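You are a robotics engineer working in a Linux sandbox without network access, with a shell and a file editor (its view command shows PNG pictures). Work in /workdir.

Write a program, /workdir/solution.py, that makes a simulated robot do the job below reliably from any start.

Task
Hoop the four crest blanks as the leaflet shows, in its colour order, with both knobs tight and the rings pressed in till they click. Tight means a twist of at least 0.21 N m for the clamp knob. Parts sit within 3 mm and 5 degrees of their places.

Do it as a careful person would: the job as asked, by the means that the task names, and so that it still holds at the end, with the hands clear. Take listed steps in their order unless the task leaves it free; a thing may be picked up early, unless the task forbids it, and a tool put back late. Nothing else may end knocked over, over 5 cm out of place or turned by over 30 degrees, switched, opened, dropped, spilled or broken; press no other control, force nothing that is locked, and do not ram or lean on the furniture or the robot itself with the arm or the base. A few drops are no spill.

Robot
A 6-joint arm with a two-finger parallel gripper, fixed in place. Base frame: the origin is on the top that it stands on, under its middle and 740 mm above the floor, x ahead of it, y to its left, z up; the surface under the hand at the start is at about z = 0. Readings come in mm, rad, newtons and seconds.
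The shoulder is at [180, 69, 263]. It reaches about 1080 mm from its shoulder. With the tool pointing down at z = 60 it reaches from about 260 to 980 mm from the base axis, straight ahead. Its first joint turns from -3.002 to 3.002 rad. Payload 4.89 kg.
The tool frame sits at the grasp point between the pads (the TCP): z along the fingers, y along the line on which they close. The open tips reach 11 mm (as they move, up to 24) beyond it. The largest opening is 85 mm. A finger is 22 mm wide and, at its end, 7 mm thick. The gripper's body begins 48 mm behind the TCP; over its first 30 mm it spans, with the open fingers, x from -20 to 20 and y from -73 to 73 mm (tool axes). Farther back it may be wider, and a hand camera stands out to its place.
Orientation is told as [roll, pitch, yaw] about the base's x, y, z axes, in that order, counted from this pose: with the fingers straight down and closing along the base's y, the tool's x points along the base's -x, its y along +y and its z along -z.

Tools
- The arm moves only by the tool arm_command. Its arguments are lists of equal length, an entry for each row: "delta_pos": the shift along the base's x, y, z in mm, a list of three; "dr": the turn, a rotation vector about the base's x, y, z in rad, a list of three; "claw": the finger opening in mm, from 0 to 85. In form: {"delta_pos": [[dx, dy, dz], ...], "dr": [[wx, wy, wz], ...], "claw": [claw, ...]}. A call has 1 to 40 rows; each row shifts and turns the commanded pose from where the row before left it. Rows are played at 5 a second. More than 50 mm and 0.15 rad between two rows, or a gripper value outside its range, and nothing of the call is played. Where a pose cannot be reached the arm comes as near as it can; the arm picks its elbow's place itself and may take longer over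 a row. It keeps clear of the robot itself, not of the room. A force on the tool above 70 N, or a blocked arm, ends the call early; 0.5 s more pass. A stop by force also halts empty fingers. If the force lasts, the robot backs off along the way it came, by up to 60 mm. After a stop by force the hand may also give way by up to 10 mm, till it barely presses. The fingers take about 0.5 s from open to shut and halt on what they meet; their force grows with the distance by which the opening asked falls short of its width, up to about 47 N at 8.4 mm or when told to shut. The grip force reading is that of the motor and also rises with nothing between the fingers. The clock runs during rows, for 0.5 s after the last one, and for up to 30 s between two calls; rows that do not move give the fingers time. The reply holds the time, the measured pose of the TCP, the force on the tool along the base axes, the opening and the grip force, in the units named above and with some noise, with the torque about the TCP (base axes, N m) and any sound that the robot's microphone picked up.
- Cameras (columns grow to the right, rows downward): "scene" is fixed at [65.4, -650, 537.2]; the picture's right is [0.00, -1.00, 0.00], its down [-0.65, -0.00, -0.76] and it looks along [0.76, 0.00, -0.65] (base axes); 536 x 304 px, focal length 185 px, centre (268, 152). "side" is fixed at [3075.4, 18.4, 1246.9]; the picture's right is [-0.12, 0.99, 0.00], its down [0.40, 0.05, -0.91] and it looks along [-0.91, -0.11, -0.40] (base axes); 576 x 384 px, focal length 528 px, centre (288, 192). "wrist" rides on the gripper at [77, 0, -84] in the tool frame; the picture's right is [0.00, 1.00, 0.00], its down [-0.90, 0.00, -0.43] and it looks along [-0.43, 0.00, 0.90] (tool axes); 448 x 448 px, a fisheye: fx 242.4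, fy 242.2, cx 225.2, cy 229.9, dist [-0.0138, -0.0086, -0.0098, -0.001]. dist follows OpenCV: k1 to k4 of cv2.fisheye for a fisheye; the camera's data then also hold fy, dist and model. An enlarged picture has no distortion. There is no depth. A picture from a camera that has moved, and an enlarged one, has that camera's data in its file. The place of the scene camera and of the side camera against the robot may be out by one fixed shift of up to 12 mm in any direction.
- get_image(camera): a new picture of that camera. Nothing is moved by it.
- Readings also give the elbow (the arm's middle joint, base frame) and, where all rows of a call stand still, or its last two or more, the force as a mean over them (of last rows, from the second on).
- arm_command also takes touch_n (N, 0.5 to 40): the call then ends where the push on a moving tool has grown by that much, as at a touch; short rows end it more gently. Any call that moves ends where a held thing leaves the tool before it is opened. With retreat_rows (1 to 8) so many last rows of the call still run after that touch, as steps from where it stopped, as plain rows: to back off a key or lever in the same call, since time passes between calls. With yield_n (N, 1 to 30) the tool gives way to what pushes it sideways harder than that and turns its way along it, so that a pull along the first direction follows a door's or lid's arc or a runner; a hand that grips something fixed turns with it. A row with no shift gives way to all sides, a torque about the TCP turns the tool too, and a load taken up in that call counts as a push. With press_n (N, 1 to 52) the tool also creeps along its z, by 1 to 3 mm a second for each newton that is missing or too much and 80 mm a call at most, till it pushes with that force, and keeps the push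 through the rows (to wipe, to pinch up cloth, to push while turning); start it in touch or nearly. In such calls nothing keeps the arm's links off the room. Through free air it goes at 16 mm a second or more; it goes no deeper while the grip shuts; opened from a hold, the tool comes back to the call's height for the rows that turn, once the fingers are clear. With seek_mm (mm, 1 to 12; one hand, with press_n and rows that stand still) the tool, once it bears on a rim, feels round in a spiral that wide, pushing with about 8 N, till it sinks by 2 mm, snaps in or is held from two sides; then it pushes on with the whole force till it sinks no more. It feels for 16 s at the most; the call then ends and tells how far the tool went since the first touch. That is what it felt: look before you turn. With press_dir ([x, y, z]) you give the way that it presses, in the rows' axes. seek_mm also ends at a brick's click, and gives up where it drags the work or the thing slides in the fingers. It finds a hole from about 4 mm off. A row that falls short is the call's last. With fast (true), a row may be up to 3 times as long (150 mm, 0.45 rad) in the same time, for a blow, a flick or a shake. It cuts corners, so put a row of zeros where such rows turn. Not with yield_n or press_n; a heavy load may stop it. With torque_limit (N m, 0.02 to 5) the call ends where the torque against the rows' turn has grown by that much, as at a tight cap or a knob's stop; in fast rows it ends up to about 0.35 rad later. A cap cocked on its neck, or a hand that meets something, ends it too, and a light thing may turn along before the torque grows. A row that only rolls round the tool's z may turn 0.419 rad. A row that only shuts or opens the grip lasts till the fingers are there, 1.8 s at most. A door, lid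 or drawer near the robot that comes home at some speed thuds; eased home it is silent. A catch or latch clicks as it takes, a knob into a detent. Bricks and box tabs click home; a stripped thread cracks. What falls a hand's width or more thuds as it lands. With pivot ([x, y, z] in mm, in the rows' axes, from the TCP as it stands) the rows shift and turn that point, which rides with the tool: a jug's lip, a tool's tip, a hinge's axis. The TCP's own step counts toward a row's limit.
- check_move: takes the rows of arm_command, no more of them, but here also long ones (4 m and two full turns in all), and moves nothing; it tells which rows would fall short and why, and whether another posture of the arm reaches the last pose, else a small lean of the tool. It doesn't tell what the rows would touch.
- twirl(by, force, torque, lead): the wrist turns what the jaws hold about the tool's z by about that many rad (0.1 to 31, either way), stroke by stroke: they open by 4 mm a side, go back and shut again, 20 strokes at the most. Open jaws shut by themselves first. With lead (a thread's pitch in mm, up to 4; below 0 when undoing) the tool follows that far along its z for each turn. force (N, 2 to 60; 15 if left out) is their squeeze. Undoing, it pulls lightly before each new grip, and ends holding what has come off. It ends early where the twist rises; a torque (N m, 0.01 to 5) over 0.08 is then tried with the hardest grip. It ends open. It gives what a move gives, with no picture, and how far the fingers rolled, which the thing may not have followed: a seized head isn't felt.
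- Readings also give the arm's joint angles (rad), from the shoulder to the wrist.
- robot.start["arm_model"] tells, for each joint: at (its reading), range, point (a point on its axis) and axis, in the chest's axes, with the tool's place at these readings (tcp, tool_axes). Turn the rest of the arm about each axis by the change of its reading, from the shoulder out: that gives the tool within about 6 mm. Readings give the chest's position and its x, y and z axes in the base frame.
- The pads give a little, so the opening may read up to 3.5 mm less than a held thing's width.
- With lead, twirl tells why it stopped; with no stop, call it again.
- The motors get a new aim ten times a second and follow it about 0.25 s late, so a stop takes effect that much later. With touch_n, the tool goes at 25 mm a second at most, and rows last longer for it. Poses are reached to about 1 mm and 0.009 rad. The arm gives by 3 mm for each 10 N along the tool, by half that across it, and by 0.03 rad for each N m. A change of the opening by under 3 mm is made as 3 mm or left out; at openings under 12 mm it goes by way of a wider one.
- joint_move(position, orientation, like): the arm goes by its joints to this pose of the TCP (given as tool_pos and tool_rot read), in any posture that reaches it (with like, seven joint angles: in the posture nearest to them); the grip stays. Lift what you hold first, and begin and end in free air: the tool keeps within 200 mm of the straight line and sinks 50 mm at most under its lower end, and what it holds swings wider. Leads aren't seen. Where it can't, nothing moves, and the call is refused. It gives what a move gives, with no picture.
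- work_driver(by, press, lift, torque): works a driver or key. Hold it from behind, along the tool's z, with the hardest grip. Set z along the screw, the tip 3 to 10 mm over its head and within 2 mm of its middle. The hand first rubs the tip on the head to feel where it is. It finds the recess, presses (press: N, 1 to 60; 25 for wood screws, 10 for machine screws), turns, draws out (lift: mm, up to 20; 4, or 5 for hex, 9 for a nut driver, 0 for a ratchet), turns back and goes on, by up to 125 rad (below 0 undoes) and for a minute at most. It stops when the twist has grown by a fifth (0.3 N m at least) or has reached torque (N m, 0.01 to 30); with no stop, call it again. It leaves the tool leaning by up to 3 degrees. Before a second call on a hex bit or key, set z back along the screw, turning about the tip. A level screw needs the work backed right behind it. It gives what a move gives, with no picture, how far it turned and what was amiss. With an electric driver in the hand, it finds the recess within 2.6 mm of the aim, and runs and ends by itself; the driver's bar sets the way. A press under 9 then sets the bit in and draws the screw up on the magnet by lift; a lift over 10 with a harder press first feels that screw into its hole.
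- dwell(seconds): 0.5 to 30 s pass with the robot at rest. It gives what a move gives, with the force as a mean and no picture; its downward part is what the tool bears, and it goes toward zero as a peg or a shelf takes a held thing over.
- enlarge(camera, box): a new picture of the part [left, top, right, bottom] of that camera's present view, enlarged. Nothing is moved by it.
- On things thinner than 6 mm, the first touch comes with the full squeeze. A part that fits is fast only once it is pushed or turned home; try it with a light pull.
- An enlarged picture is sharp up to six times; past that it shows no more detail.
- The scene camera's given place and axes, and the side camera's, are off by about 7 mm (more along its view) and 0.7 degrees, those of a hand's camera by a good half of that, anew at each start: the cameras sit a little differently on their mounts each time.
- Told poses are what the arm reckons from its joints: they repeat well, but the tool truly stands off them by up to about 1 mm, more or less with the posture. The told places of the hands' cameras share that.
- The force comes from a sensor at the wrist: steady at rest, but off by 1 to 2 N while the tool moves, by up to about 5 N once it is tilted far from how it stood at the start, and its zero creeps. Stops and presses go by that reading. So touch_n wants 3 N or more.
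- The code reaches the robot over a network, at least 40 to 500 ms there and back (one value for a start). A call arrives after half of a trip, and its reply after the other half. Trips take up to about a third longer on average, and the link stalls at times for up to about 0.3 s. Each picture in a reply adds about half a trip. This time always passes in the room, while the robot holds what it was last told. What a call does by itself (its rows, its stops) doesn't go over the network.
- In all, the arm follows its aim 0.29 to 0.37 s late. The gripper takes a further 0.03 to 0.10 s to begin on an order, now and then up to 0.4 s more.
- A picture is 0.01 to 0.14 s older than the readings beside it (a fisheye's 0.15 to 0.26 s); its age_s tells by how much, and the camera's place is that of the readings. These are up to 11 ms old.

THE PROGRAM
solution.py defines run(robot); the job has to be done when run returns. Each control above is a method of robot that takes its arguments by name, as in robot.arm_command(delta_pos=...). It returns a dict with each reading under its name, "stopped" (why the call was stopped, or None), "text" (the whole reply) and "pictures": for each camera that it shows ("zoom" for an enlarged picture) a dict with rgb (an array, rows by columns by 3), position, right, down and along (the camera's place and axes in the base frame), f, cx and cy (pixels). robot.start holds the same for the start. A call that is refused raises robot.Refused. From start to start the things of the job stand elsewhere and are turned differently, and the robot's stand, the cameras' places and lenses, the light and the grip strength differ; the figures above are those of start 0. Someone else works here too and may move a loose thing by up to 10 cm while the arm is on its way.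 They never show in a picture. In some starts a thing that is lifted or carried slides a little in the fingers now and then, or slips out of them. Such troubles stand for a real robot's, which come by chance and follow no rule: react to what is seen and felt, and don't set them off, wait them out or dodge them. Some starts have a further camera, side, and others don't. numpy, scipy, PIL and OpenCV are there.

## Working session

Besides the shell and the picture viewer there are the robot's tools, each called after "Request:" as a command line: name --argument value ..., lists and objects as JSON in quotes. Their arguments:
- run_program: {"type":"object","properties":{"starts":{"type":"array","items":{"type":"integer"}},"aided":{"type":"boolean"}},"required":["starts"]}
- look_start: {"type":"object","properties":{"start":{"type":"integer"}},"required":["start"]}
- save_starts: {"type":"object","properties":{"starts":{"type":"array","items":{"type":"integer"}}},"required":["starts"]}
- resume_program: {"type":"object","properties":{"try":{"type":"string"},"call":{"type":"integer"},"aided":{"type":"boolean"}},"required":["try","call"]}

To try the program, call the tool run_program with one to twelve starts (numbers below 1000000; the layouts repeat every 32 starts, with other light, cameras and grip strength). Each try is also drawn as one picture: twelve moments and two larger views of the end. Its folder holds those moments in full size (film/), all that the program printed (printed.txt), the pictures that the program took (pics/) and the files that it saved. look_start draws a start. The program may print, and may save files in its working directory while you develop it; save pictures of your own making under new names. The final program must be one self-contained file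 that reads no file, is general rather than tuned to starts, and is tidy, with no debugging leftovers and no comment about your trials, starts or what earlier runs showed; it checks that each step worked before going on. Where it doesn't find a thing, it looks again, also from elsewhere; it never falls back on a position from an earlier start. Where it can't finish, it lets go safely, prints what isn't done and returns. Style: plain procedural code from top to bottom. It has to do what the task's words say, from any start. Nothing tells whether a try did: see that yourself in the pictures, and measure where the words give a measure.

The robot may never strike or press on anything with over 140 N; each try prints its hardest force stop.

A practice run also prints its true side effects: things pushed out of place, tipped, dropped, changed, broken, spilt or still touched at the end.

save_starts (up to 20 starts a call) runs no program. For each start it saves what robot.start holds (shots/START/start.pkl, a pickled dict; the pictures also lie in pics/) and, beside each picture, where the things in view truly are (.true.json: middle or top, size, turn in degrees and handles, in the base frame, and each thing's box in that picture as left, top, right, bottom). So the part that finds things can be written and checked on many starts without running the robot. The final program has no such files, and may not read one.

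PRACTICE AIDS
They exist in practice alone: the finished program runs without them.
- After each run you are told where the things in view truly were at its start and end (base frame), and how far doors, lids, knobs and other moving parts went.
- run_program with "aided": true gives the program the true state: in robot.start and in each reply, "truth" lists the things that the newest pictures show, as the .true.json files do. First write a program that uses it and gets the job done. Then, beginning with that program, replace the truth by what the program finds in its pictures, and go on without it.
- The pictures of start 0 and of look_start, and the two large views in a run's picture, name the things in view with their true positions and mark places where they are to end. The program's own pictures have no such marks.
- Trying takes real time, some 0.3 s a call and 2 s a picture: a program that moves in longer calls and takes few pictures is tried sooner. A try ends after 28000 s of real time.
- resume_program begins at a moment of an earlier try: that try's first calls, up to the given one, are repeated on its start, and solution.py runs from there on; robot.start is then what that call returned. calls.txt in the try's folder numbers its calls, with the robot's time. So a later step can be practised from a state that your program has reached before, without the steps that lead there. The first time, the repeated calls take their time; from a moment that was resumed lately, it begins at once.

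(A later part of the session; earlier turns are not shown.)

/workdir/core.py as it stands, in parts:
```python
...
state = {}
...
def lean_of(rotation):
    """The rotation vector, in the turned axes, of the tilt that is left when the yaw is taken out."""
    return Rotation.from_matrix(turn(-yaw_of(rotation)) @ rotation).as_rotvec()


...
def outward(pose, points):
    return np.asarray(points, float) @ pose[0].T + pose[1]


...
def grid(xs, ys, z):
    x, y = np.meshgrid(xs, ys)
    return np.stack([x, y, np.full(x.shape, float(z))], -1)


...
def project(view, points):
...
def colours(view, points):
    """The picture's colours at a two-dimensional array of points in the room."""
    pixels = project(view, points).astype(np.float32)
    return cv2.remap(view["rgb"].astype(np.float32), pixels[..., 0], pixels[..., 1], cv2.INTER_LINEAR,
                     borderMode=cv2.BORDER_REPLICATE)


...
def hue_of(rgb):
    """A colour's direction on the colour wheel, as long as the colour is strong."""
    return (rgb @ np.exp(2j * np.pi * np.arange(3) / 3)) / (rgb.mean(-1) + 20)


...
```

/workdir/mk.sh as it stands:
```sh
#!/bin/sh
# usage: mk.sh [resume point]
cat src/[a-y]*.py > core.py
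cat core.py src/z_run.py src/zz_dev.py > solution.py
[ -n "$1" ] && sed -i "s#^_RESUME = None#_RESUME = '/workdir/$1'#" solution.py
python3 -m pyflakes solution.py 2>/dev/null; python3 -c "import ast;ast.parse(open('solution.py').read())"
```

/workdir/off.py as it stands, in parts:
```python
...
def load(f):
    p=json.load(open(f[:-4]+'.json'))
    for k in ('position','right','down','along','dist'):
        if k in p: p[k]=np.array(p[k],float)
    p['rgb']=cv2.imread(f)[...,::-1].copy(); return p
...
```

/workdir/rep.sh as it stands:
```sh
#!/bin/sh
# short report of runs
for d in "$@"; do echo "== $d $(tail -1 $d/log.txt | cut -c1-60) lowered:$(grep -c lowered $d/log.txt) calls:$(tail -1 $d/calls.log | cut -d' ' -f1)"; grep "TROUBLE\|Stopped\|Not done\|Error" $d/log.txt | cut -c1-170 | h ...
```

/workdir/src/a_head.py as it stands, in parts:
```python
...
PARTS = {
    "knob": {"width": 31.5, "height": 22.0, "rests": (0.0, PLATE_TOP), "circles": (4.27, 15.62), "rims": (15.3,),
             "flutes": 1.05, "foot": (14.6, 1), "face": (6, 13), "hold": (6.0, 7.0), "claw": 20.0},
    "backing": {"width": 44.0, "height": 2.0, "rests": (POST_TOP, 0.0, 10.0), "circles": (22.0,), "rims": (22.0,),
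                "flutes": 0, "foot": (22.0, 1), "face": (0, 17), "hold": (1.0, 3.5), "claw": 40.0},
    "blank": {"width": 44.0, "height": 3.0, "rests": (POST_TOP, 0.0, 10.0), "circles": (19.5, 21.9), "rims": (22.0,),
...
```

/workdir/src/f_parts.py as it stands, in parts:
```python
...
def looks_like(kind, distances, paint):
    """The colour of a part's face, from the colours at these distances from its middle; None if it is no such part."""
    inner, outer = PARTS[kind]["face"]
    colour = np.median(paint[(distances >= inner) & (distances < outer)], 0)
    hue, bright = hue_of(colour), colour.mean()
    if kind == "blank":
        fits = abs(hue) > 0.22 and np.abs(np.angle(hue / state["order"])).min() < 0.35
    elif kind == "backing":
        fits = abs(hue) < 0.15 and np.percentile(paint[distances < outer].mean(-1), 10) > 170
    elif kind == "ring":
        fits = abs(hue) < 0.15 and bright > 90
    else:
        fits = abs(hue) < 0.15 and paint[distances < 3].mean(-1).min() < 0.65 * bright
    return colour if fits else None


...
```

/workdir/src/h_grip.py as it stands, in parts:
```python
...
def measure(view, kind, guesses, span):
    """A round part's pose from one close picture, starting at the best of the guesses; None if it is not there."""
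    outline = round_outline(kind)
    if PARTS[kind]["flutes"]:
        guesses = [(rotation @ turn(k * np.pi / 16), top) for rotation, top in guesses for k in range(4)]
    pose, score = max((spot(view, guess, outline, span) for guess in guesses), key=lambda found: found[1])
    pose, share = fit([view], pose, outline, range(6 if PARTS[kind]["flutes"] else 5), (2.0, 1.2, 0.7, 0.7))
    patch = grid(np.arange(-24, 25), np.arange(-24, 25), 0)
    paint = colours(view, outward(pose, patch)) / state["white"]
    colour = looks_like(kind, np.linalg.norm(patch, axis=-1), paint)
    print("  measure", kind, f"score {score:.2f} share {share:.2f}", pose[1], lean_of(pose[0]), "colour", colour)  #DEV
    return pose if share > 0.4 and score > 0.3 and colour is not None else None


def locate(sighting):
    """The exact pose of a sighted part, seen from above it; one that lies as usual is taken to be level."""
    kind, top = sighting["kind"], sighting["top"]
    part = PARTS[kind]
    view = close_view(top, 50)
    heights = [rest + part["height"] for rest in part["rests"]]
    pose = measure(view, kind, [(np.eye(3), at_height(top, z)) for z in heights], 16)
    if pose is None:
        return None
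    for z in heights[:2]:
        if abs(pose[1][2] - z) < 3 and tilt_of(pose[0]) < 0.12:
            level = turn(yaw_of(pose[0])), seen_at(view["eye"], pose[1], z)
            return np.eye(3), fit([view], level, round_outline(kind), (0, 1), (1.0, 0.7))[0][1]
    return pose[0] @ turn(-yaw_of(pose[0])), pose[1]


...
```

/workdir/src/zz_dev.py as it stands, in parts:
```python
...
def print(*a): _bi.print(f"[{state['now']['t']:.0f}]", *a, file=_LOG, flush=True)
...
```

```bash
cd /workdir; ls runs | tail -8; N=20 ./rep.sh runs/019_start2 runs/019_start3 runs/019_start4 runs/019_start9; grep -h "measure backing" runs/019_start*/log.txt | cut -c1-170 | head -80
```

```text
015_start11
016_start11
017_start11
018_start11
019_start2
019_start3
019_start4
019_start9
== runs/019_start2 [1404] END lowered:16 calls:612
[116] TROUBLE fit_knob (0,) the knob was not gripped
[554] TROUBLE lay_disc ('backing', 0) no backing where one was seen
[596] TROUBLE lay_disc ('backing', 0) no backing where one was seen
[642] TROUBLE lay_disc ('backing', 0) the backing can't be made out in the fingers
[688] TROUBLE lay_disc ('backing', 0) no backing where one was seen
[757] TROUBLE lay_disc ('backing', 1) no backing where one was seen
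[797] TROUBLE lay_disc ('backing', 1) no backing where one was seen
[824] TROUBLE lay_disc ('backing', 1) no backing where one was seen
[853] TROUBLE lay_disc ('backing', 1) no backing where one was seen
[880] TROUBLE lay_disc ('backing', 1) no backing where one was seen
[1002] TROUBLE lay_disc ('backing', 3) the backing can't be made out in the fingers
[1337] TROUBLE set_ring (3,) stopped in row 16: the held thing left the tool; the commanded pose is now the measured one
== runs/019_start3 [1206] END lowered:16 calls:492
[672] TROUBLE lay_disc ('backing', 3) the backing can't be made out in the fingers
[738] TROUBLE lay_disc ('backing', 3) the backing can't be made out in the fingers
[800] TROUBLE lay_disc ('backing', 3) the backing can't be made out in the fingers
== runs/019_start4 [1445] END lowered:22 calls:689
[576] TROUBLE lay_disc ('backing', 2) the backing can't be made out in the fingers
[638] TROUBLE lay_disc ('backing', 2) the backing can't be made out in the fingers
[699] TROUBLE lay_disc ('backing', 2) the backing can't be made out in the fingers
[762] TROUBLE lay_disc ('backing', 2) the backing can't be made out in the fingers
[856] TROUBLE lay_disc ('backing', 3) the backing can't be made out in the fingers
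[913] TROUBLE lay_disc ('backing', 3) the backing can't be made out in the fingers
[969] TROUBLE lay_disc ('backing', 3) the backing can't be made out in the fingers
[1026] TROUBLE lay_disc ('backing', 3) the backing can't be made out in the fingers
[1083] TROUBLE lay_disc ('backing', 3) the backing can't be made out in the fingers
== runs/019_start9 [780] END lowered:4 calls:299
[117] TROUBLE fit_knob (0,) stopped in row 11: the held thing left the tool; the commanded pose is now the measured one
[532] TROUBLE lay_disc ('backing', 0) the backing can't be made out in the fingers
[583] TROUBLE lay_disc ('backing', 0) the backing can't be made out in the fingers
[632] TROUBLE lay_disc ('backing', 0) the backing can't be made out in the fingers
[681] TROUBLE lay_disc ('backing', 0) the backing can't be made out in the fingers
[735] TROUBLE lay_disc ('backing', 0) the backing can't be made out in the fingers
[777] TROUBLE lay_disc ('backing', 0) no backing where one was seen
[777] Stopped: no backing where one was seen
[777] Not done: backing 1, backing 2, backing 3, backing 4, blank 1, blank 2, blank 3, blank 4, ring 1, pressing ring 1, ring 2, pressing ring 2, ring 3, pressing ring 3,
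[554]   measure backing score 0.89 share 0.82 [ 319.41 -111.24   21.11] [-0.02 -0.01  0.  ] colour None
[596]   measure backing score 0.88 share 0.77 [ 375.54 -160.76   21.11] [-0.01 -0.   -0.  ] colour None
[630]   measure backing score 0.88 share 1.00 [263.57 -61.92  20.81] [-0.01 -0.01 -0.  ] colour [218.75 211.39 200.18]
[642]   measure backing score 0.70 share 0.98 [478.29  18.52  52.77] [-0.   -0.04 -0.  ] colour None
[688]   measure backing score 0.88 share 1.00 [264.8  -60.41  20.75] [-0.   -0.01  0.  ] colour None
[722]   measure backing score 0.86 share 0.81 [ 431.62 -210.56   20.82] [-0.02 -0.02  0.  ] colour [243.23 234.94 223.77]
[732]   measure backing score 0.68 share 0.80 [478.22  17.12  48.72] [-0.01 -0.    0.  ] colour [233.66 229.18 221.78]
[757]   measure backing score 0.89 share 0.81 [ 319.84 -111.3    21.22] [-0.02 -0.01  0.  ] colour None
[797]   measure backing score 0.43 share 0.42 [657.51  10.06  21.89] [-0.14  0.1   0.  ] colour None
[824]   measure backing score 0.50 share 0.37 [626.34 164.93   2.26] [-0.1  -0.01  0.  ] colour None
[853]   measure backing score 0.50 share 0.49 [575.31 114.2   26.47] [-0.06  0.03 -0.  ] colour None
[880]   measure backing score 0.50 share 0.57 [528.    66.4   24.99] [-0.08  0.01  0.  ] colour None
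[920]   measure backing score 0.87 share 0.76 [ 375.74 -161.13   20.98] [-0.01 -0.    0.  ] colour [229.26 221.35 210.01]
[932]   measure backing score 0.60 share 0.79 [526.15  66.5   49.78] [ 0.01 -0.03  0.  ] colour [207.66 203.07 195.48]
[955]   measure backing score 0.88 share 1.00 [264.76 -60.43  20.95] [-0.   -0.01  0.  ] colour [202.01 195.51 186.76]
[967]   measure backing score 0.69 share 1.00 [574.22 113.51  52.45] [-0.   -0.04 -0.  ] colour [195.59 191.28 184.61]
[990]   measure backing score 0.88 share 0.81 [ 319.28 -111.39   20.95] [-0.02 -0.01  0.  ] colour [217.48 210.72 200.69]
[1002]   measure backing score 0.59 share 0.84 [623.22 161.93  49.96] [0.03 0.02 0.  ] colour None
[1048]   measure backing score 0.88 share 0.81 [ 319.68 -111.65   21.15] [-0.   -0.01  0.  ] colour [244.53 235.76 225.95]
[1060]   measure backing score 0.65 share 0.85 [622.71 161.63  48.98] [ 0.  0. -0.] colour [197.89 192.51 184.03]
[540]   measure backing score 0.86 share 0.79 [ 235.64 -307.91   20.37] [0. 0. 0.] colour [228.26 220.85 211.95]
[554]   measure backing score 0.57 share 0.79 [ 449.61 -273.22   47.68] [-0.   -0.01  0.  ] colour [201.75 196.11 188.88]
[581]   measure backing score 0.87 share 0.81 [ 235.89 -232.93   20.42] [-0.    0.01  0.  ] colour [228.75 221.86 213.68]
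[595]   measure backing score 0.62 share 0.78 [ 516.29 -274.36   48.24] [-0.  0.  0.] colour [200.05 194.32 187.33]
[621]   measure backing score 0.86 share 0.77 [ 235.29 -382.87   20.46] [-0.01  0.    0.  ] colour [245.84 238.27 229.  ]
[633]   measure backing score 0.50 share 0.84 [ 585.23 -273.48   48.04] [ 0.    0.02 -0.  ] colour [193.65 188.04 180.7 ]
[658]   measure backing score 0.86 share 1.00 [ 236.28 -158.17   20.25] [-0.01  0.   -0.  ] colour [215.81 209.48 201.64]
[672]   measure backing score 0.67 share 0.87 [ 652.96 -273.02   50.68] [-0.   -0.01 -0.  ] colour None
[724]   measure backing score 0.87 share 1.00 [ 237.22 -157.57   20.4 ] [-0.01  0.    0.  ] colour [229.01 222.   213.44]
[738]   measure backing score 0.66 share 0.87 [ 652.74 -275.01   50.82] [ 0.   -0.01 -0.  ] colour None
[787]   measure backing score 0.88 share 1.00 [ 237.37 -157.45   20.3 ] [-0.  0.  0.] colour [235.99 229.34 221.62]
[800]   measure backing score 0.71 share 0.89 [ 652.34 -275.31   51.08] [-0.01 -0.02  0.  ] colour None
[851]   measure backing score 0.86 share 1.00 [ 236.77 -158.51   20.23] [-0.02  0.01  0.  ] colour [227.61 220.92 212.85]
[865]   measure backing score 0.44 share 0.97 [ 652.74 -274.71   47.93] [-0.03  0.01  0.  ] colour [200.52 194.5  187.49]
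[484]   measure backing score 0.89 share 0.80 [ 289.73 -888.79   20.5 ] [-0.02  0.   -0.  ] colour [224.13 217.56 207.68]
[495]   measure backing score 0.75 share 0.72 [ 326.1  -652.82   49.79] [-0.04 -0.01 -0.  ] colour [191.51 185.62 177.2 ]
[502]   measure backing score 0.75 share 0.72 [ 325.53 -652.72   49.74] [-0.04 -0.02 -0.  ] colour [204.52 198.47 189.4 ]
[525]   measure backing score 0.89 share 0.80 [ 215.79 -876.44   20.7 ] [-0.02  0.    0.  ] colour [240.14 233.03 222.62]
[536]   measure backing score 0.73 share 0.76 [ 325.24 -584.49   48.67] [-0.03  0.    0.  ] colour [200.03 194.08 185.39]
[558]   measure backing score 0.87 share 0.80 [ 363.6  -901.01   20.35] [-0.03 -0.   -0.  ] colour [237.86 230.67 219.57]
[569]   measure backing score 0.60 share 0.71 [ 325.41 -515.72   51.25] [-0.03  0.01 -0.  ] colour [201.71 195.11 185.54]
[576]   measure backing score 0.60 share 0.74 [ 325.41 -515.89   50.92] [-0.04  0.01 -0.  ] colour None
[620]   measure backing score 0.87 share 0.80 [ 363.02 -901.08   20.33] [-0.03 -0.01 -0.  ] colour [218.87 210.36 201.46]
[632]   measure backing score 0.60 share 0.73 [ 326.61 -516.76   51.21] [-0.02 -0.01  0.  ] colour [196.31 190.   180.57]
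[638]   measure backing score 0.62 share 0.82 [ 325.51 -516.98   50.85] [-0. -0. -0.] colour None
[681]   measure backing score 0.88 share 0.81 [ 363.15 -900.32   20.44] [-0.03  0.01  0.  ] colour [253.74 244.97 234.2 ]
[692]   measure backing score 0.56 share 0.71 [ 327.12 -516.18   51.66] [-0.03 -0.    0.  ] colour [198.74 192.31 183.14]
[699]   measure backing score 0.58 share 0.79 [ 325.8  -517.65   51.39] [-0.01 -0.01  0.  ] colour None
[744]   measure backing score 0.87 share 0.90 [ 363.86 -900.84   20.79] [0. 0. 0.] colour [231.89 223.24 213.89]
[755]   measure backing score 0.59 share 0.74 [ 325.4  -514.86   51.81] [-0.01 -0.02  0.  ] colour [201.32 194.63 185.14]
[762]   measure backing score 0.55 share 0.72 [ 325.77 -516.33   51.53] [-0.02 -0.05  0.  ] colour None
[804]   measure backing score 0.87 share 0.81 [ 363.74 -900.33   20.68] [-0.03 -0.   -0.  ] colour [227.07 219.05 209.73]
[816]   measure backing score 0.62 share 0.74 [ 326.27 -516.94   50.7 ] [-0.02 -0.    0.  ] colour [200.67 194.27 185.  ]
[823]   measure backing score 0.52 share 0.82 [ 325.75 -517.37   50.3 ] [-0.06 -0.01  0.  ] colour [196.4  190.18 180.82]
[845]   measure backing score 0.82 share 0.81 [ 437.61 -913.16   20.55] [-0.03 -0.01  0.  ] colour [232.81 224.33 214.49]
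[856]   measure backing score 0.55 share 0.63 [ 326.09 -449.42   52.4 ] [ 0.   -0.01 -0.  ] colour None
[902]   measure backing score 0.85 share 0.91 [ 438.82 -914.03   20.6 ] [ 0.  0. -0.] colour [233.03 224.05 214.22]
[913]   measure backing score 0.59 share 0.86 [ 324.94 -449.19   52.08] [-0.   -0.01 -0.  ] colour None
[957]   measure backing score 0.86 share 0.85 [ 438.32 -913.67   20.79] [-0.03  0.01  0.  ] colour [212.45 203.14 193.04]
[969]   measure backing score 0.62 share 0.77 [ 324.78 -448.54   54.34] [ 0.01 -0.01  0.  ] colour None
[1014]   measure backing score 0.81 share 0.76 [ 436.95 -913.98   20.39] [-0.03 -0.01  0.  ] colour [256.76 253.92 253.94]
[1026]   measure backing score 0.61 share 0.83 [ 324.71 -449.22   52.43] [-0. -0.  0.] colour None
[1071]   measure backing score 0.85 share 0.93 [ 437.06 -914.86   20.64] [0. 0. 0.] colour [231.83 222.71 213.  ]
[1083]   measure backing score 0.61 share 0.63 [ 325.83 -448.75   53.04] [0. 0. 0.] colour None
[1127]   measure backing score 0.85 share 0.81 [ 437.19 -914.56   20.66] [-0.03  0.01  0.  ] colour [232.63 222.92 211.68]
[1139]   measure backing score 0.60 share 0.85 [ 325.46 -448.47   53.61] [ 0.01 -0.01 -0.  ] colour [196.16 189.26 181.82]
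[522]   measure backing score 0.88 share 0.81 [859.83 375.28  20.42] [ 0.01 -0.02  0.  ] colour [188.64 181.89 174.24]
[532]   measure backing score 0.68 share 0.76 [651.18 327.7   49.35] [ 0.03 -0.02 -0.  ] colour None
[573]   measure backing score 0.88 share 0.81 [859.3  377.09  20.42] [ 0.01 -0.02 -0.  ] colour [203.12 196.09 188.63]
[583]   measure backing score 0.69 share 0.79 [650.53 327.86  48.52] [ 0.02 -0.01  0.  ] colour None
[622]   measure backing score 0.88 share 0.80 [858.7  377.3   20.68] [-0.   -0.02  0.  ] colour [198.41 191.45 183.62]
[632]   measure backing score 0.66 share 0.75 [649.44 328.87  50.84] [ 0.03 -0.03  0.  ] colour None
[672]   measure backing score 0.89 share 0.80 [857.35 379.7   20.61] [-0.01 -0.02  0.  ] colour [188.95 181.88 173.92]
[681]   measure backing score 0.68 share 0.74 [652.05 327.17  49.06] [ 0.   -0.04  0.  ] colour None
[724]   measure backing score 0.88 share 0.75 [857.59 380.21  20.85] [ 0.01 -0.01  0.  ] colour [199.2  191.92 183.69]
[735]   measure backing score 0.70 share 0.74 [650.26 326.5   48.73] [ 0.02 -0.02  0.  ] colour None
[777]   measure backing score 0.87 share 0.84 [857.58 379.5   21.09] [ 0. -0.  0.] colour None
```

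```bash
cd /workdir; cat show.py; cat viz.py | head -40; grep -n "enlarge" runs/019_start2/calls.log | sed -n 25,60p | cut -c1-80; grep -n "STEP\|measure backing" runs/019_start2/log.txt | cut -c1-100 | head -30
```

```text
import pickle,sys,numpy as np,cv2
d=pickle.load(open(f'runs/{sys.argv[1]}/dump.pkl','rb'))
want=[int(a) for a in sys.argv[2:]]
ims=[]
for v in d['views']:
    if v['call'] in want:
        im=cv2.resize(v['rgb'][...,::-1],(448,448)).copy(); cv2.putText(im,str(v['call']),(5,20),0,.7,(0,0,255),2); ims.append(im)
n=min(4,len(ims))
while len(ims)%n: ims.append(ims[0]*0)
cv2.imwrite('v/a.png',np.vstack([np.hstack(ims[i:i+n]) for i in range(0,len(ims),n)]))
from core import *
def overlay(v,pose,outline,edges=None,k=2,crop=None):
    im=cv2.resize(v['rgb'][...,::-1],None,fx=k,fy=k,interpolation=cv2.INTER_CUBIC).copy()
    P,_=outline(inward(pose,v['eye']))
    for u in project(v,outward(pose,P)): cv2.circle(im,tuple(np.round((u+.5)*k-.5).astype(int).clip(-9,9999).tolist()),1,(255,0,0),-1)
    if edges is not None and len(edges[0]):
        for u in project(v,v['eye']+100*edges[2]@v['axes']): cv2.circle(im,tuple(np.round((u+.5)*k-.5).astype(int).tolist()),1,(0,255,255),-1)
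    return im
150:150 enlarge {'camera': 'wrist', 'box': [156, 174, 291, 309]} 
152:152 enlarge {'camera': 'wrist', 'box': [156, 174, 291, 309]} 
156:156 enlarge {'camera': 'wrist', 'box': [148, 171, 301, 324]} 
172:172 enlarge {'camera': 'wrist', 'box': [147, 166, 300, 320]} 
187:187 enlarge {'camera': 'wrist', 'box': [149, 197, 296, 344]} 
195:195 enlarge {'camera': 'wrist', 'box': [145, 209, 301, 365]} 
215:215 enlarge {'camera': 'wrist', 'box': [150, 195, 297, 343]} 
229:229 enlarge {'camera': 'wrist', 'box': [148, 168, 301, 322]} 
236:236 enlarge {'camera': 'wrist', 'box': [145, 198, 305, 359]} 
250:250 enlarge {'camera': 'wrist', 'box': [146, 171, 299, 324]} 
265:265 enlarge {'camera': 'wrist', 'box': [154, 162, 293, 301]} 
278:278 enlarge {'camera': 'wrist', 'box': [146, 168, 300, 322]} 
291:291 enlarge {'camera': 'wrist', 'box': [154, 162, 293, 300]} 
304:304 enlarge {'camera': 'wrist', 'box': [146, 167, 299, 321]} 
319:319 enlarge {'camera': 'wrist', 'box': [147, 167, 300, 320]} 
327:327 enlarge {'camera': 'wrist', 'box': [143, 198, 303, 358]} 
341:341 enlarge {'camera': 'wrist', 'box': [151, 195, 298, 342]} 
349:349 enlarge {'camera': 'wrist', 'box': [145, 207, 303, 365]} 
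362:362 enlarge {'camera': 'wrist', 'box': [147, 172, 301, 325]} 
370:370 enlarge {'camera': 'wrist', 'box': [144, 200, 305, 361]} 
390:390 enlarge {'camera': 'wrist', 'box': [147, 171, 300, 324]} 
398:398 enlarge {'camera': 'wrist', 'box': [145, 199, 304, 359]} 
411:411 enlarge {'camera': 'wrist', 'box': [145, 169, 300, 324]} 
419:419 enlarge {'camera': 'wrist', 'box': [141, 200, 303, 362]} 
432:432 enlarge {'camera': 'wrist', 'box': [147, 168, 302, 323]} 
439:439 enlarge {'camera': 'wrist', 'box': [143, 198, 305, 361]} 
452:452 enlarge {'camera': 'wrist', 'box': [147, 168, 301, 323]} 
460:460 enlarge {'camera': 'wrist', 'box': [144, 200, 305, 361]} 
472:472 enlarge {'camera': 'wrist', 'box': [145, 169, 299, 323]} 
479:479 enlarge {'camera': 'wrist', 'box': [142, 200, 304, 362]} 
491:491 enlarge {'camera': 'wrist', 'box': [151, 167, 299, 315]} 
498:498 enlarge {'camera': 'wrist', 'box': [141, 203, 307, 368]} 
515:515 enlarge {'camera': 'wrist', 'box': [150, 167, 299, 316]} 
522:522 enlarge {'camera': 'wrist', 'box': [142, 203, 307, 368]} 
541:541 enlarge {'camera': 'wrist', 'box': [150, 166, 299, 315]} 
548:548 enlarge {'camera': 'wrist', 'box': [141, 201, 306, 367]} 
1:[0] STEP finding the plate and reading the leaflet 0
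9:[51] STEP frame 30
14:[100] STEP knob 1 50
31:[338] STEP knob 2 103
44:[540] STEP finding the sockets 144
49:[547] STEP backing 1 152
50:[554]   measure backing score 0.89 share 0.82 [ 319.41 -111.24   21.11] [-0.02 -0.01  0.  ] colou
57:[596]   measure backing score 0.88 share 0.77 [ 375.54 -160.76   21.11] [-0.01 -0.   -0.  ] colou
64:[630]   measure backing score 0.88 share 1.00 [263.57 -61.92  20.81] [-0.01 -0.01 -0.  ] colour [
66:[642]   measure backing score 0.70 share 0.98 [478.29  18.52  52.77] [-0.   -0.04 -0.  ] colour N
73:[688]   measure backing score 0.88 share 1.00 [264.8  -60.41  20.75] [-0.   -0.01  0.  ] colour N
80:[722]   measure backing score 0.86 share 0.81 [ 431.62 -210.56   20.82] [-0.02 -0.02  0.  ] colou
82:[732]   measure backing score 0.68 share 0.80 [478.22  17.12  48.72] [-0.01 -0.    0.  ] colour [
88:[751] STEP backing 2 246
89:[757]   measure backing score 0.89 share 0.81 [ 319.84 -111.3    21.22] [-0.02 -0.01  0.  ] colou
96:[797]   measure backing score 0.43 share 0.42 [657.51  10.06  21.89] [-0.14  0.1   0.  ] colour N
103:[824]   measure backing score 0.50 share 0.37 [626.34 164.93   2.26] [-0.1  -0.01  0.  ] colour 
110:[853]   measure backing score 0.50 share 0.49 [575.31 114.2   26.47] [-0.06  0.03 -0.  ] colour 
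117:[880]   measure backing score 0.50 share 0.57 [528.    66.4   24.99] [-0.08  0.01  0.  ] colour 
124:[920]   measure backing score 0.87 share 0.76 [ 375.74 -161.13   20.98] [-0.01 -0.    0.  ] colo
126:[932]   measure backing score 0.60 share 0.79 [526.15  66.5   49.78] [ 0.01 -0.03  0.  ] colour 
132:[950] STEP backing 3 337
133:[955]   measure backing score 0.88 share 1.00 [264.76 -60.43  20.95] [-0.   -0.01  0.  ] colour 
135:[967]   measure backing score 0.69 share 1.00 [574.22 113.51  52.45] [-0.   -0.04 -0.  ] colour 
141:[984] STEP backing 4 358
142:[990]   measure backing score 0.88 share 0.81 [ 319.28 -111.39   20.95] [-0.02 -0.01  0.  ] colo
144:[1002]   measure backing score 0.59 share 0.84 [623.22 161.93  49.96] [0.03 0.02 0.  ] colour No
151:[1048]   measure backing score 0.88 share 0.81 [ 319.68 -111.65   21.15] [-0.   -0.01  0.  ] col
153:[1060]   measure backing score 0.65 share 0.85 [622.71 161.63  48.98] [ 0.  0. -0.] colour [197.
159:[1077] STEP blank 1 407
```

```bash
cd /workdir; python3 show.py 019_start2 156 172 187 195 215 250 265 278 291 304 319 327
```

```text
(no output)
```

View /workdir/v/a.png

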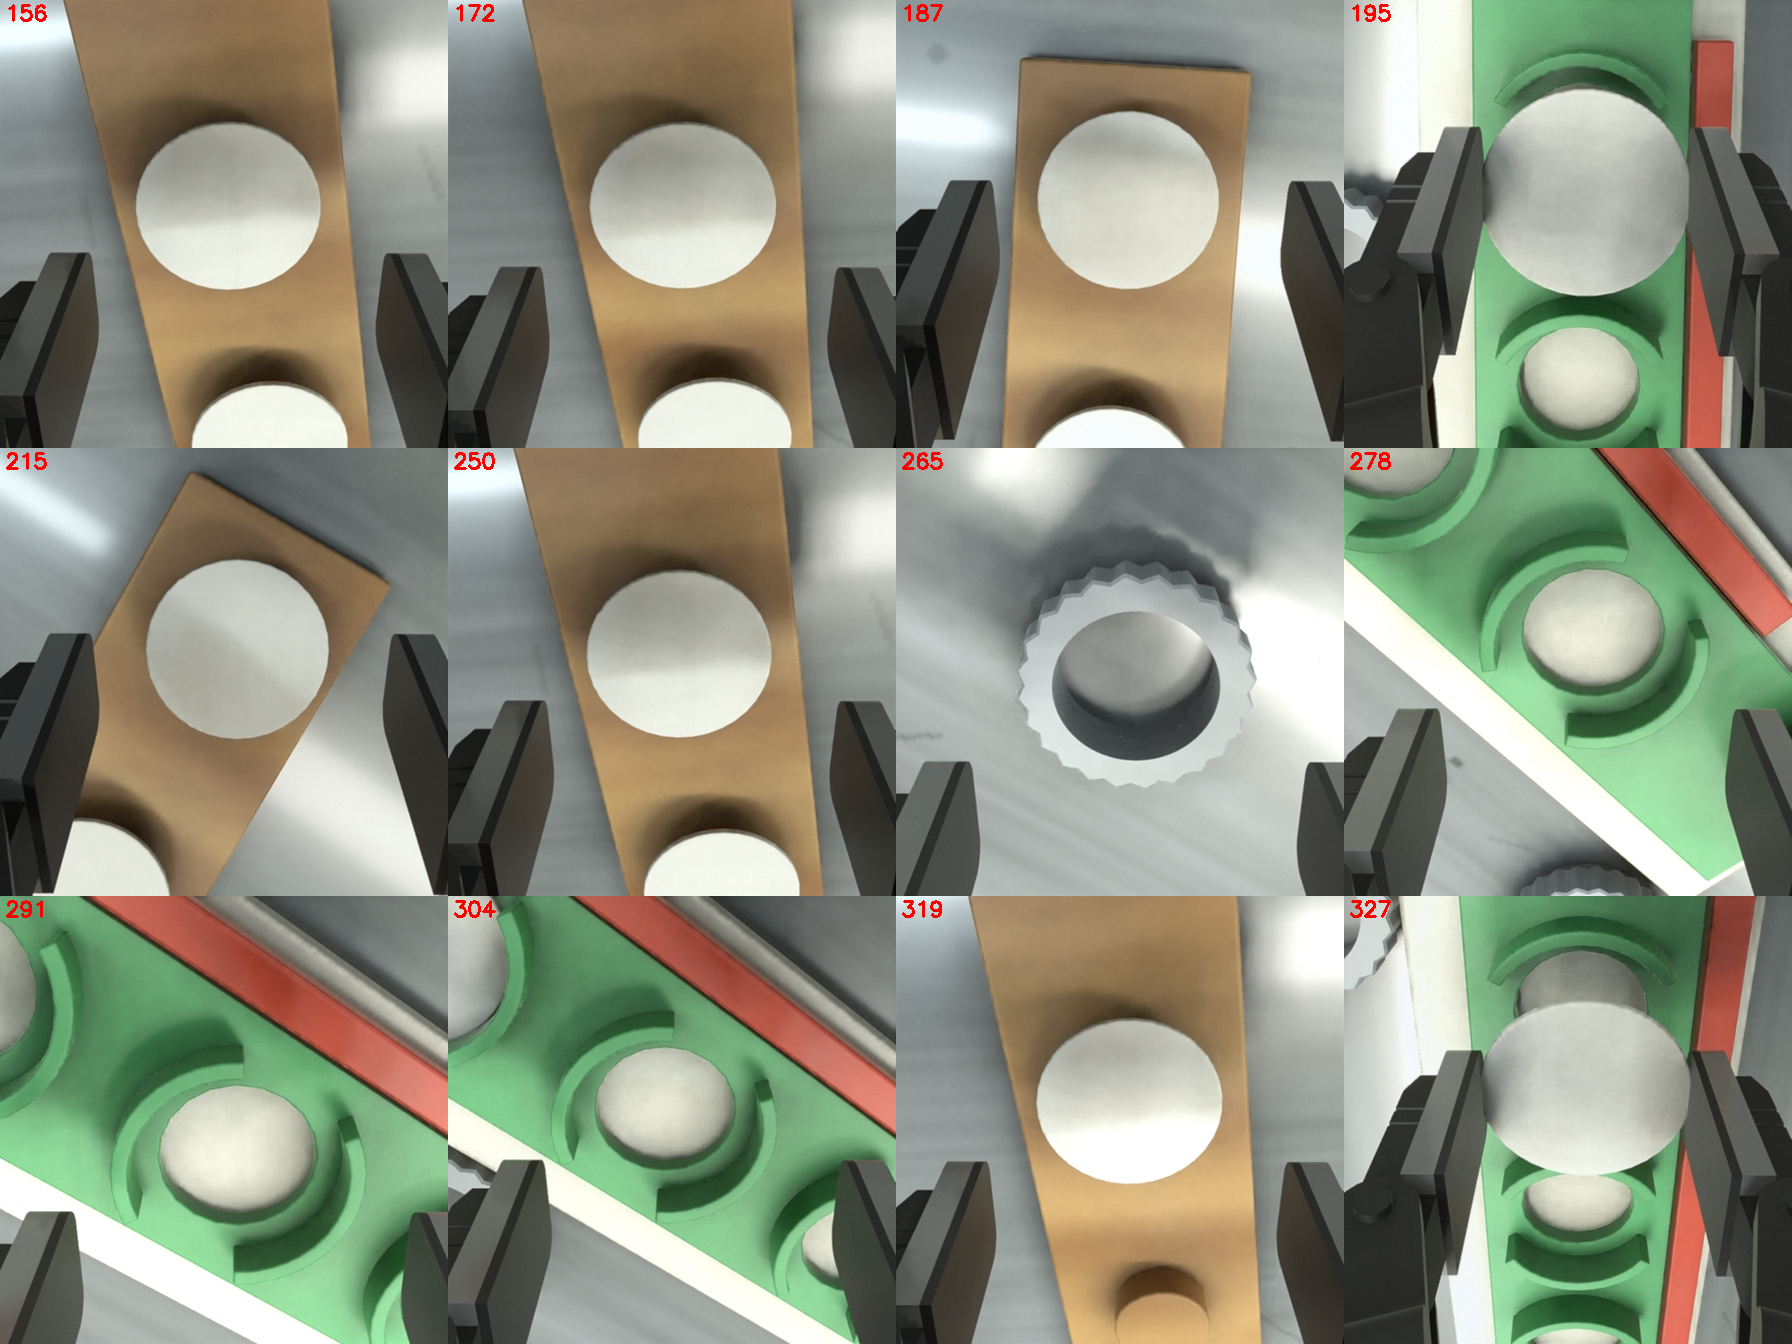

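```bash
cd /workdir; cat > t13.py <<'E'
import pickle,re,sys,numpy as np
from core import *
import core
np.set_printoptions(suppress=True,precision=2,linewidth=200)
for run in ['019_start2','019_start9','019_start4']:
    d=pickle.load(open(f'runs/{run}/dump.pkl','rb')); state.update(d['state'])
    ms=[np.array(re.search(r'\[\s*([-\d. ]+)\] \[',l[10:]).group(1).split(),float) for l in open(f'runs/{run}/log.txt') if 'measure backing' in l]
    zooms=[v for v in d['views'] if v.get('dist') is None and v['call']>100]
    k=0
    for m in ms:
        while k<len(zooms):
            v=zooms[k]; k+=1
            u=project(v,m)
            if np.abs(u-np.array(v['rgb'].shape[1::-1])/2).max()<60 and v['opening']<60 and v['opening']>40: break
        patch=grid(np.arange(-24,25),np.arange(-24,25),0); r=np.linalg.norm(patch,axis=-1)
        p=colours(v,patch+m)/state['white']; f=p[r<19.5]
        print(run,v['call'],m,np.percentile(f.mean(-1),[5,10,50,90]).round(),np.percentile(np.abs(hue_of(f)),[50,90]))
E
python3 t13.py
```

```text
019_start2 156 [ 319.41 -111.24   21.11] [151. 155. 190. 236.] [0.06 0.07]
019_start2 172 [ 375.54 -160.76   21.11] [147. 153. 188. 235.] [0.06 0.07]
019_start2 187 [263.57 -61.92  20.81] [167. 174. 210. 222.] [0.07 0.07]
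019_start2 195 [478.29  18.52  52.77] [148. 156. 183. 207.] [0.05 0.05]
019_start2 215 [264.8  -60.41  20.75] [164. 166. 183. 205.] [0.05 0.08]
019_start2 229 [ 431.62 -210.56   20.82] [183. 187. 234. 255.] [0.06 0.07]
019_start2 236 [478.22  17.12  48.72] [174. 186. 227. 250.] [0.05 0.06]
019_start2 250 [ 319.84 -111.3    21.22] [150. 155. 189. 236.] [0.06 0.07]
019_start2 265 [657.51  10.06  21.89] [ 56.  59. 142. 196.] [0.03 0.05]
019_start2 278 [626.34 164.93   2.26] [ 98. 119. 192. 225.] [0.08 0.31]
019_start2 595 [575.31 114.2   26.47] [ 78.  79.  89. 107.] [0.31 0.33]
019_start2 595 [528.    66.4   24.99] [ 78.  79.  91. 123.] [0.31 0.35]
019_start2 595 [ 375.74 -161.13   20.98] [186. 186. 186. 186.] [0.02 0.02]
019_start2 595 [526.15  66.5   49.78] [ 78.  79.  92. 144.] [0.31 0.4 ]
019_start2 595 [264.76 -60.43  20.95] [112. 112. 112. 112.] [0.02 0.02]
019_start2 595 [574.22 113.51  52.45] [ 78.  79.  91. 115.] [0.31 0.35]
019_start2 595 [ 319.28 -111.39   20.95] [112. 112. 112. 112.] [0.02 0.02]
019_start2 595 [623.22 161.93  49.96] [ 37.  44.  86. 148.] [0.25 0.37]
019_start2 595 [ 319.68 -111.65   21.15] [112. 112. 112. 112.] [0.02 0.02]
019_start2 595 [622.71 161.63  48.98] [ 36.  44. 112. 148.] [0.26 0.38]
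019_start9 157 [859.83 375.28  20.42] [176. 178. 182. 186.] [0.06 0.07]
019_start9 165 [651.18 327.7   49.35] [116. 126. 153. 165.] [0.06 0.07]
019_start9 185 [859.3  377.09  20.42] [185. 187. 196. 200.] [0.06 0.07]
019_start9 193 [650.53 327.86  48.52] [117. 122. 146. 157.] [0.06 0.07]
019_start9 213 [858.7  377.3   20.68] [181. 183. 191. 198.] [0.06 0.07]
019_start9 221 [649.44 328.87  50.84] [104. 114. 141. 151.] [0.06 0.07]
019_start9 241 [857.35 379.7   20.61] [166. 171. 181. 190.] [0.06 0.09]
019_start9 249 [652.05 327.17  49.06] [110. 121. 147. 160.] [0.06 0.07]
019_start9 269 [857.59 380.21  20.85] [178. 180. 191. 203.] [0.07 0.09]
019_start9 277 [650.26 326.5   48.73] [117. 125. 143. 155.] [0.06 0.07]
019_start9 297 [857.58 379.5   21.09] [155. 156. 162. 181.] [0.08 0.09]
019_start4 131 [ 289.73 -888.79   20.5 ] [204. 208. 216. 225.] [0.06 0.07]
019_start4 139 [ 326.1  -652.82   49.79] [152. 162. 185. 209.] [0.06 0.07]
019_start4 145 [ 325.53 -652.72   49.74] [162. 173. 198. 223.] [0.06 0.07]
019_start4 158 [ 215.79 -876.44   20.7 ] [213. 217. 231. 240.] [0.06 0.07]
019_start4 166 [ 325.24 -584.49   48.67] [162. 173. 193. 221.] [0.06 0.08]
019_start4 179 [ 363.6  -901.01   20.35] [223. 225. 229. 239.] [0.06 0.07]
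019_start4 187 [ 325.41 -515.72   51.25] [158. 171. 195. 215.] [0.07 0.08]
019_start4 193 [ 325.41 -515.89   50.92] [148. 160. 183. 202.] [0.07 0.08]
019_start4 213 [ 363.02 -901.08   20.33] [200. 201. 210. 215.] [0.07 0.07]
019_start4 221 [ 326.61 -516.76   51.21] [154. 165. 190. 209.] [0.07 0.08]
019_start4 227 [ 325.51 -516.98   50.85] [136. 146. 167. 184.] [0.07 0.08]
019_start4 247 [ 363.15 -900.32   20.44] [229. 231. 244. 253.] [0.06 0.07]
019_start4 255 [ 327.12 -516.18   51.66] [154. 166. 192. 211.] [0.07 0.08]
019_start4 261 [ 325.8  -517.65   51.39] [143. 153. 177. 194.] [0.07 0.08]
019_start4 281 [ 363.86 -900.84   20.79] [211. 212. 223. 237.] [0.06 0.07]
019_start4 289 [ 325.4  -514.86   51.81] [160. 171. 195. 214.] [0.07 0.08]
019_start4 295 [ 325.77 -516.33   51.53] [147. 157. 180. 198.] [0.07 0.08]
019_start4 315 [ 363.74 -900.33   20.68] [213. 214. 219. 228.] [0.06 0.07]
019_start4 323 [ 326.27 -516.94   50.7 ] [158. 169. 194. 213.] [0.07 0.08]
019_start4 329 [ 325.75 -517.37   50.3 ] [154. 165. 189. 208.] [0.07 0.08]
019_start4 343 [ 437.61 -913.16   20.55] [218. 219. 224. 228.] [0.06 0.07]
019_start4 351 [ 326.09 -449.42   52.4 ] [136. 146. 171. 194.] [0.06 0.08]
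019_start4 371 [ 438.82 -914.03   20.6 ] [212. 213. 223. 231.] [0.07 0.07]
019_start4 379 [ 324.94 -449.19   52.08] [143. 152. 172. 201.] [0.06 0.08]
019_start4 399 [ 438.32 -913.67   20.79] [193. 194. 203. 217.] [0.07 0.08]
019_start4 407 [ 324.78 -448.54   54.34] [149. 157. 179. 213.] [0.06 0.09]
019_start4 427 [ 436.95 -913.98   20.39] [252. 252. 255. 255.] [0.01 0.03]
019_start4 435 [ 324.71 -449.22   52.43] [140. 149. 172. 196.] [0.06 0.08]
019_start4 455 [ 437.06 -914.86   20.64] [213. 214. 222. 231.] [0.07 0.07]
019_start4 463 [ 325.83 -448.75   53.04] [149. 158. 182. 208.] [0.06 0.09]
019_start4 483 [ 437.19 -914.56   20.66] [211. 213. 223. 237.] [0.07 0.08]
019_start4 491 [ 325.46 -448.47   53.61] [157. 167. 189. 224.] [0.06 0.09]
```

```bash
cd /workdir; python3 - <<'E'
import re
p='src/f_parts.py'; s=open(p).read()
old=s[s.index("    inner, outer = PARTS[kind][\"face\"]\n"):s.index("    elif kind == \"ring\":")]
new='''    inner, outer = PARTS[kind]["face"]
    face = paint[(distances >= inner) & (distances < outer)]
    colour = np.median(face, 0)
    hue, bright = hue_of(colour), colour.mean()
    if kind == "blank":
        fits = abs(hue) > 0.22 and np.abs(np.angle(hue / state["order"])).min() < 0.35
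    elif kind == "backing":
        dim, lit = np.percentile(face.mean(-1), [10, 90])
        fits = np.percentile(np.abs(hue_of(face)), 90) < 0.18 and dim > max(95, 0.52 * lit)
'''
s=s.replace(old,new); open(p,'w').write(s)
p='src/a_head.py'; s=open(p).read()
s=s.replace('''"foot": (22.0, 1), "face": (0, 17)''','''"foot": (22.0, 1), "face": (0, 19.5)''').replace('"bright > 90"','')
open(p,'w').write(s)
p='src/h_grip.py'; s=open(p).read()
old=s[s.index("    patch = grid(np.arange(-24, 25), np.arange(-24, 25), 0)\n"):s.index("def locate(")]
new='''    print("  measure", kind, f"score {score:.2f} share {share:.2f}", pose[1], lean_of(pose[0]))  #DEV
    return pose if share > 0.4 and score > 0.3 else None


'''
s=s.replace(old,new)
s=s.replace('''    if pose is None:
        return None
    for z in heights[:2]:''','''    if pose is None:
        return None
    patch = grid(np.arange(-24, 25), np.arange(-24, 25), 0)
    if looks_like(kind, np.linalg.norm(patch, axis=-1), colours(view, outward(pose, patch)) / state["white"]) is None:
        print("  wrong colour")  #DEV
        return None
    for z in heights[:2]:''')
open(p,'w').write(s)
E
./mk.sh; cat t12.py | head -40; ls runs/*/dump.pkl; cat lay.py
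```

```text
import json,re,numpy as np
D=json.load(open('runs/017_start11/reach.json'))
print(D[0][-1]); print(D[3][-1]); print(D[-1][-1])
last=None
for far,d,z,sw,an,R,b,u,t in D:
    if (far,d,z)!=last: print('\n',far,d,z,end=''); last=(far,d,z); ls=None
    if sw!=ls: print('\n  swing',sw,end=': '); ls=sw
    m=re.findall(r'row (\d): ([^;]*); short by (\d+)',t)
    R=np.array(R)
    if not m: print(an,'ok?',end=' | '); continue
    row,why,sh=m[-1]; sh=int(sh)
    p=np.array(b)+np.array(u)*sh*(1-2*far); W=p+242*R[:,2]
    print(an,f"row{m[0][0]} r{np.hypot(p[0]-60,p[1]):.0f} W{np.hypot(W[0]-60,W[1]):.0f}",why[-12:],end=' | ')
runs/009_start0/dump.pkl
runs/009_start1/dump.pkl
runs/009_start2/dump.pkl
runs/009_start3/dump.pkl
runs/009_start4/dump.pkl
runs/009_start5/dump.pkl
runs/009_start6/dump.pkl
runs/009_start7/dump.pkl
runs/010_start14/dump.pkl
runs/010_start3/dump.pkl
runs/010_start7/dump.pkl
runs/010_start9/dump.pkl
runs/011_start14/dump.pkl
runs/011_start7/dump.pkl
runs/011_start9/dump.pkl
runs/012_start14/dump.pkl
runs/013_start14/dump.pkl
runs/014_start11/dump.pkl
runs/015_start11/dump.pkl
runs/016_start11/dump.pkl
runs/018_start11/dump.pkl
runs/019_start2/dump.pkl
runs/019_start3/dump.pkl
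runs/019_start4/dump.pkl
runs/019_start9/dump.pkl
import json,glob,numpy as np,cv2
from mont import mont
def things(s):
    out={}
    for f in glob.glob(f'shots/{s}/pics/*.true.json'):
        for t in json.load(open(f))['things']: out[(t['name'],tuple(t.get('centre',t.get('top',[0]))))]=t
    return list(out.values())
if __name__=='__main__':
    ims=[]
    for s in range(16):
        im=np.full((400,360,3),255,np.uint8)
        P=lambda p:(int(200-p[1]/4.5),int(300-p[0]/4.5))
        cv2.circle(im,P([60,0]),30,(0,0,0),1);cv2.circle(im,P([60,0]),int(900/4.5),(200,200,200),1)
        for t in things(s):
            c=t.get('centre');
            if c is None: print(t);continue
            col={'crest frame':(0,160,0),'backing disc':(150,150,150),'crest blank':(255,0,255),'clamp knob':(0,0,0),'hoop ring':(255,100,0)}.get(t['name'],(0,0,255))
            if t['size'][0]==t['size'][1]: cv2.circle(im,P(c),int(t['size'][0]/9),col,2)
            else:
                b=cv2.boxPoints(((c[0],c[1]),tuple(t['size'][:2]),t['yaw']));cv2.polylines(im,[np.array([P(q) for q in b])],True,col,1)
        cv2.putText(im,str(s),(5,20),0,.7,(0,0,0),2);ims.append(im[60:])
    print(set(t['name'] for t in things(0)))
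    mont(ims,'v/a.png',4,1)
```

```bash
cd /workdir; sed -n 14,48p runs/019_start2/log.txt | cut -c1-200; awk '$1>=50 && $1<=66' runs/019_start2/calls.log | cut -c1-260
```

```text
[100] STEP knob 1 50
[108]   measure knob score 0.74 share 0.79 [ 510.37 -170.86   25.44] [-0.   -0.01  0.  ] colour [86.89 84.41 82.49]
[111]   take knob [ 510.37 -170.86   25.44] swing 0.0 lean [ 0.01 -0.    0.  ]
[116] TROUBLE fit_knob (0,) the knob was not gripped
[136] stock knob [780. 219.  22.]0.76 [ 559. -117.   22.]0.72 [ 239. -198.   34.]0.50
[136] stock backing [264. -62.  21.]0.91 [ 321. -111.   21.]0.90 [ 376. -161.   21.]0.89 [ 433. -211.   21.]0.87 [474.  17.   2.]0.49 [626. 159.   2.]0.47 [574. 110.   2.]0.46 [523.  68.   2.]0.46
[136] stock blank [856. 276.  22.]0.85 [803. 329.  22.]0.85 [750. 381.  22.]0.81 [696. 433.  22.]0.73
[136] stock ring [665.  10.  15.]0.83 [ 219. -202.   15.]0.81 [558.  -5.  15.]0.81 [735. 166.  15.]0.79 [858. 276.  15.]0.62 [ 317. -111.   15.]0.56 [260. -64.  15.]0.55 [ 434. -215.   15.]0.50 [ 559.
[136] stock frame [550.29  88.7   12.  ]
[155]   measure knob score 0.76 share 0.86 [ 558.16 -117.33   23.74] [ 0.03 -0.    0.  ] colour [78.15 75.67 74.02]
[155]   take knob [ 558.99 -117.77   22.  ] swing 0.0 lean [ 0.  0. -0.]
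[166]   measure knob score 0.72 share 0.90 [421.64 -21.32  66.66] [ 0.01 -0.01 -0.  ] colour [77.77 76.26 75.12]
[166]   in hand: moved [ 0.82  0.23 -0.15] axis [ 0.   -0.01 -0.  ] TRUTH clamp knob [-0.78  1.06  0.2 ] tilt 0
[168]   settled: off [-0.72 -0.2 ]
[169]   lowered: off [-0.22 -0.2 ] underside 24.33
[188]   height 44.740524096682
[336]   height 39.040524096682
[338] STEP knob 2 103
[344]   measure knob score 0.80 share 0.83 [779.82 219.7   22.17] [0.01 0.   0.  ] colour [132.69 128.03 124.82]
[344]   take knob [779.91 219.71  22.  ] swing -0.0 lean [ 0.  0. -0.]
[355]   measure knob score 0.67 share 0.88 [660.06 217.35  65.85] [ 0.02 -0.02 -0.  ] colour [61.56 62.34 62.36]
[355]   in hand: moved [ 1.74 -0.89 -1.34] axis [-0.02 -0.02 -0.  ] TRUTH clamp knob [-0.71 -0.14 -0.2 ] tilt 0
[356]   settled: off [ 0.14 -0.31]
[358]   lowered: off [ 0.14 -0.21] underside 24.32
[371]   measure knob score 0.57 share 0.83 [658.85 215.04  66.39] [-0.05 -0.06  0.  ] colour [54.53 54.48 54.07]
[371]   in hand: moved [-1.02  0.29  0.06] axis [-0.07  0.01 -0.  ] TRUTH clamp knob [-1.25  1.13 -0.33] tilt 5
[374]   settled: off [-0.   0.6]
[376]   lowered: off [0.1 0.2] underside 23.67
[394]   height 44.440524096682005
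[538]   height 38.440524096682
[540] STEP finding the sockets 144
[542]   socket [ 0.9  -0.09 12.  ] share 0.83
[544]   socket [ 1.24 -0.06 12.  ] share 0.82
[546]   socket [ 1.08 -0.06 12.  ] share 0.85
[547]   socket [ 1.1  -0.13 12.  ] share 0.81
50 enlarge {'camera': 'wrist', 'box': [7, 111, 215, 320]} 
51 check_move {} every row is in reach
52 107.5 arm_c  [-36.3, -262.5, -50.0] 41.5 > [513.6, -174.3, 74.9] [0.002, 0.003, -0.639] F [0.4, 0.66, -0.48] Tz -0.01 w 41.3 0.1 
53 enlarge {'camera': 'wrist', 'box': [146, 167, 301, 322]} 
54 check_move {} every row is in reach
55 111.2 arm_c  [-2.3, 2.9, 0.0] 41.5 > [511.0, -171.4, 75.1] [0.002, 0.003, -0.639] F [0.55, 0.43, -0.39] Tz -0.02 w 41.3 0.1 
56 112.5 arm_c  [0.0, 0.0, -19.5] 41.5 > [511.0, -171.6, 55.8] [0.002, 0.003, -0.639] F [0.25, 0.43, -0.62] Tz 0.01 w 41.3 0.1 
57 114.8 arm_c {'touch_n': 4} [0.0, 0.0, -20.0] 41.5 > [511.3, -171.6, 35.6] [0.002, 0.003, -0.639] F [0.2, 0.5, 0.5] Tz 0.0 w 41.3 0.1 
58 116.4 arm_c  [0.0, 0.0, 0.0] 20.0 > [511.3, -171.6, 35.5] [0.002, 0.003, -0.639] F [0.42, 0.66, 0.43] Tz 0.0 w 20.3 0.1 
59 117.7 arm_c  [0.0, 0.0, 39.5] 20.0 > [511.3, -171.7, 75.1] [0.002, 0.003, -0.639] F [0.26, 0.51, -0.53] Tz -0.01 w 20.3 0.1 
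60 121.7 arm_c  [186.1, 451.3, 154.9] 85.0 > [696.5, 280.0, 230.5] [0.0, -0.003, -0.784] F [-0.2, 0.81, 0.16] Tz -0.01 w 84.7 0.2 
61 get_image {'camera': 'wrist'} 
62 124.5 arm_c  [-210.5, -237.4, 0.0] 85.0 > [486.4, 42.6, 229.9] [0.0, -0.003, -0.784] F [-0.27, -0.21, -0.34] Tz 0.0 w 84.7 0.1 
63 get_image {'camera': 'wrist'} 
64 130.4 arm_c  [-3.7, -112.1, 0.0] 85.0 > [482.3, -70.1, 230.1] [0.0, -0.006, 2.349] F [0.31, 0.34, 0.06] Tz -0.02 w 84.7 0.0 
65 get_image {'camera': 'wrist'} 
66 133.1 arm_c  [101.0, 222.2, 0.0] 85.0 > [583.4, 152.4, 230.3] [0.002, -0.005, 2.358] F [0.73, 1.06, 0.09] Tz 0.0 w 84.7 0.0 
```

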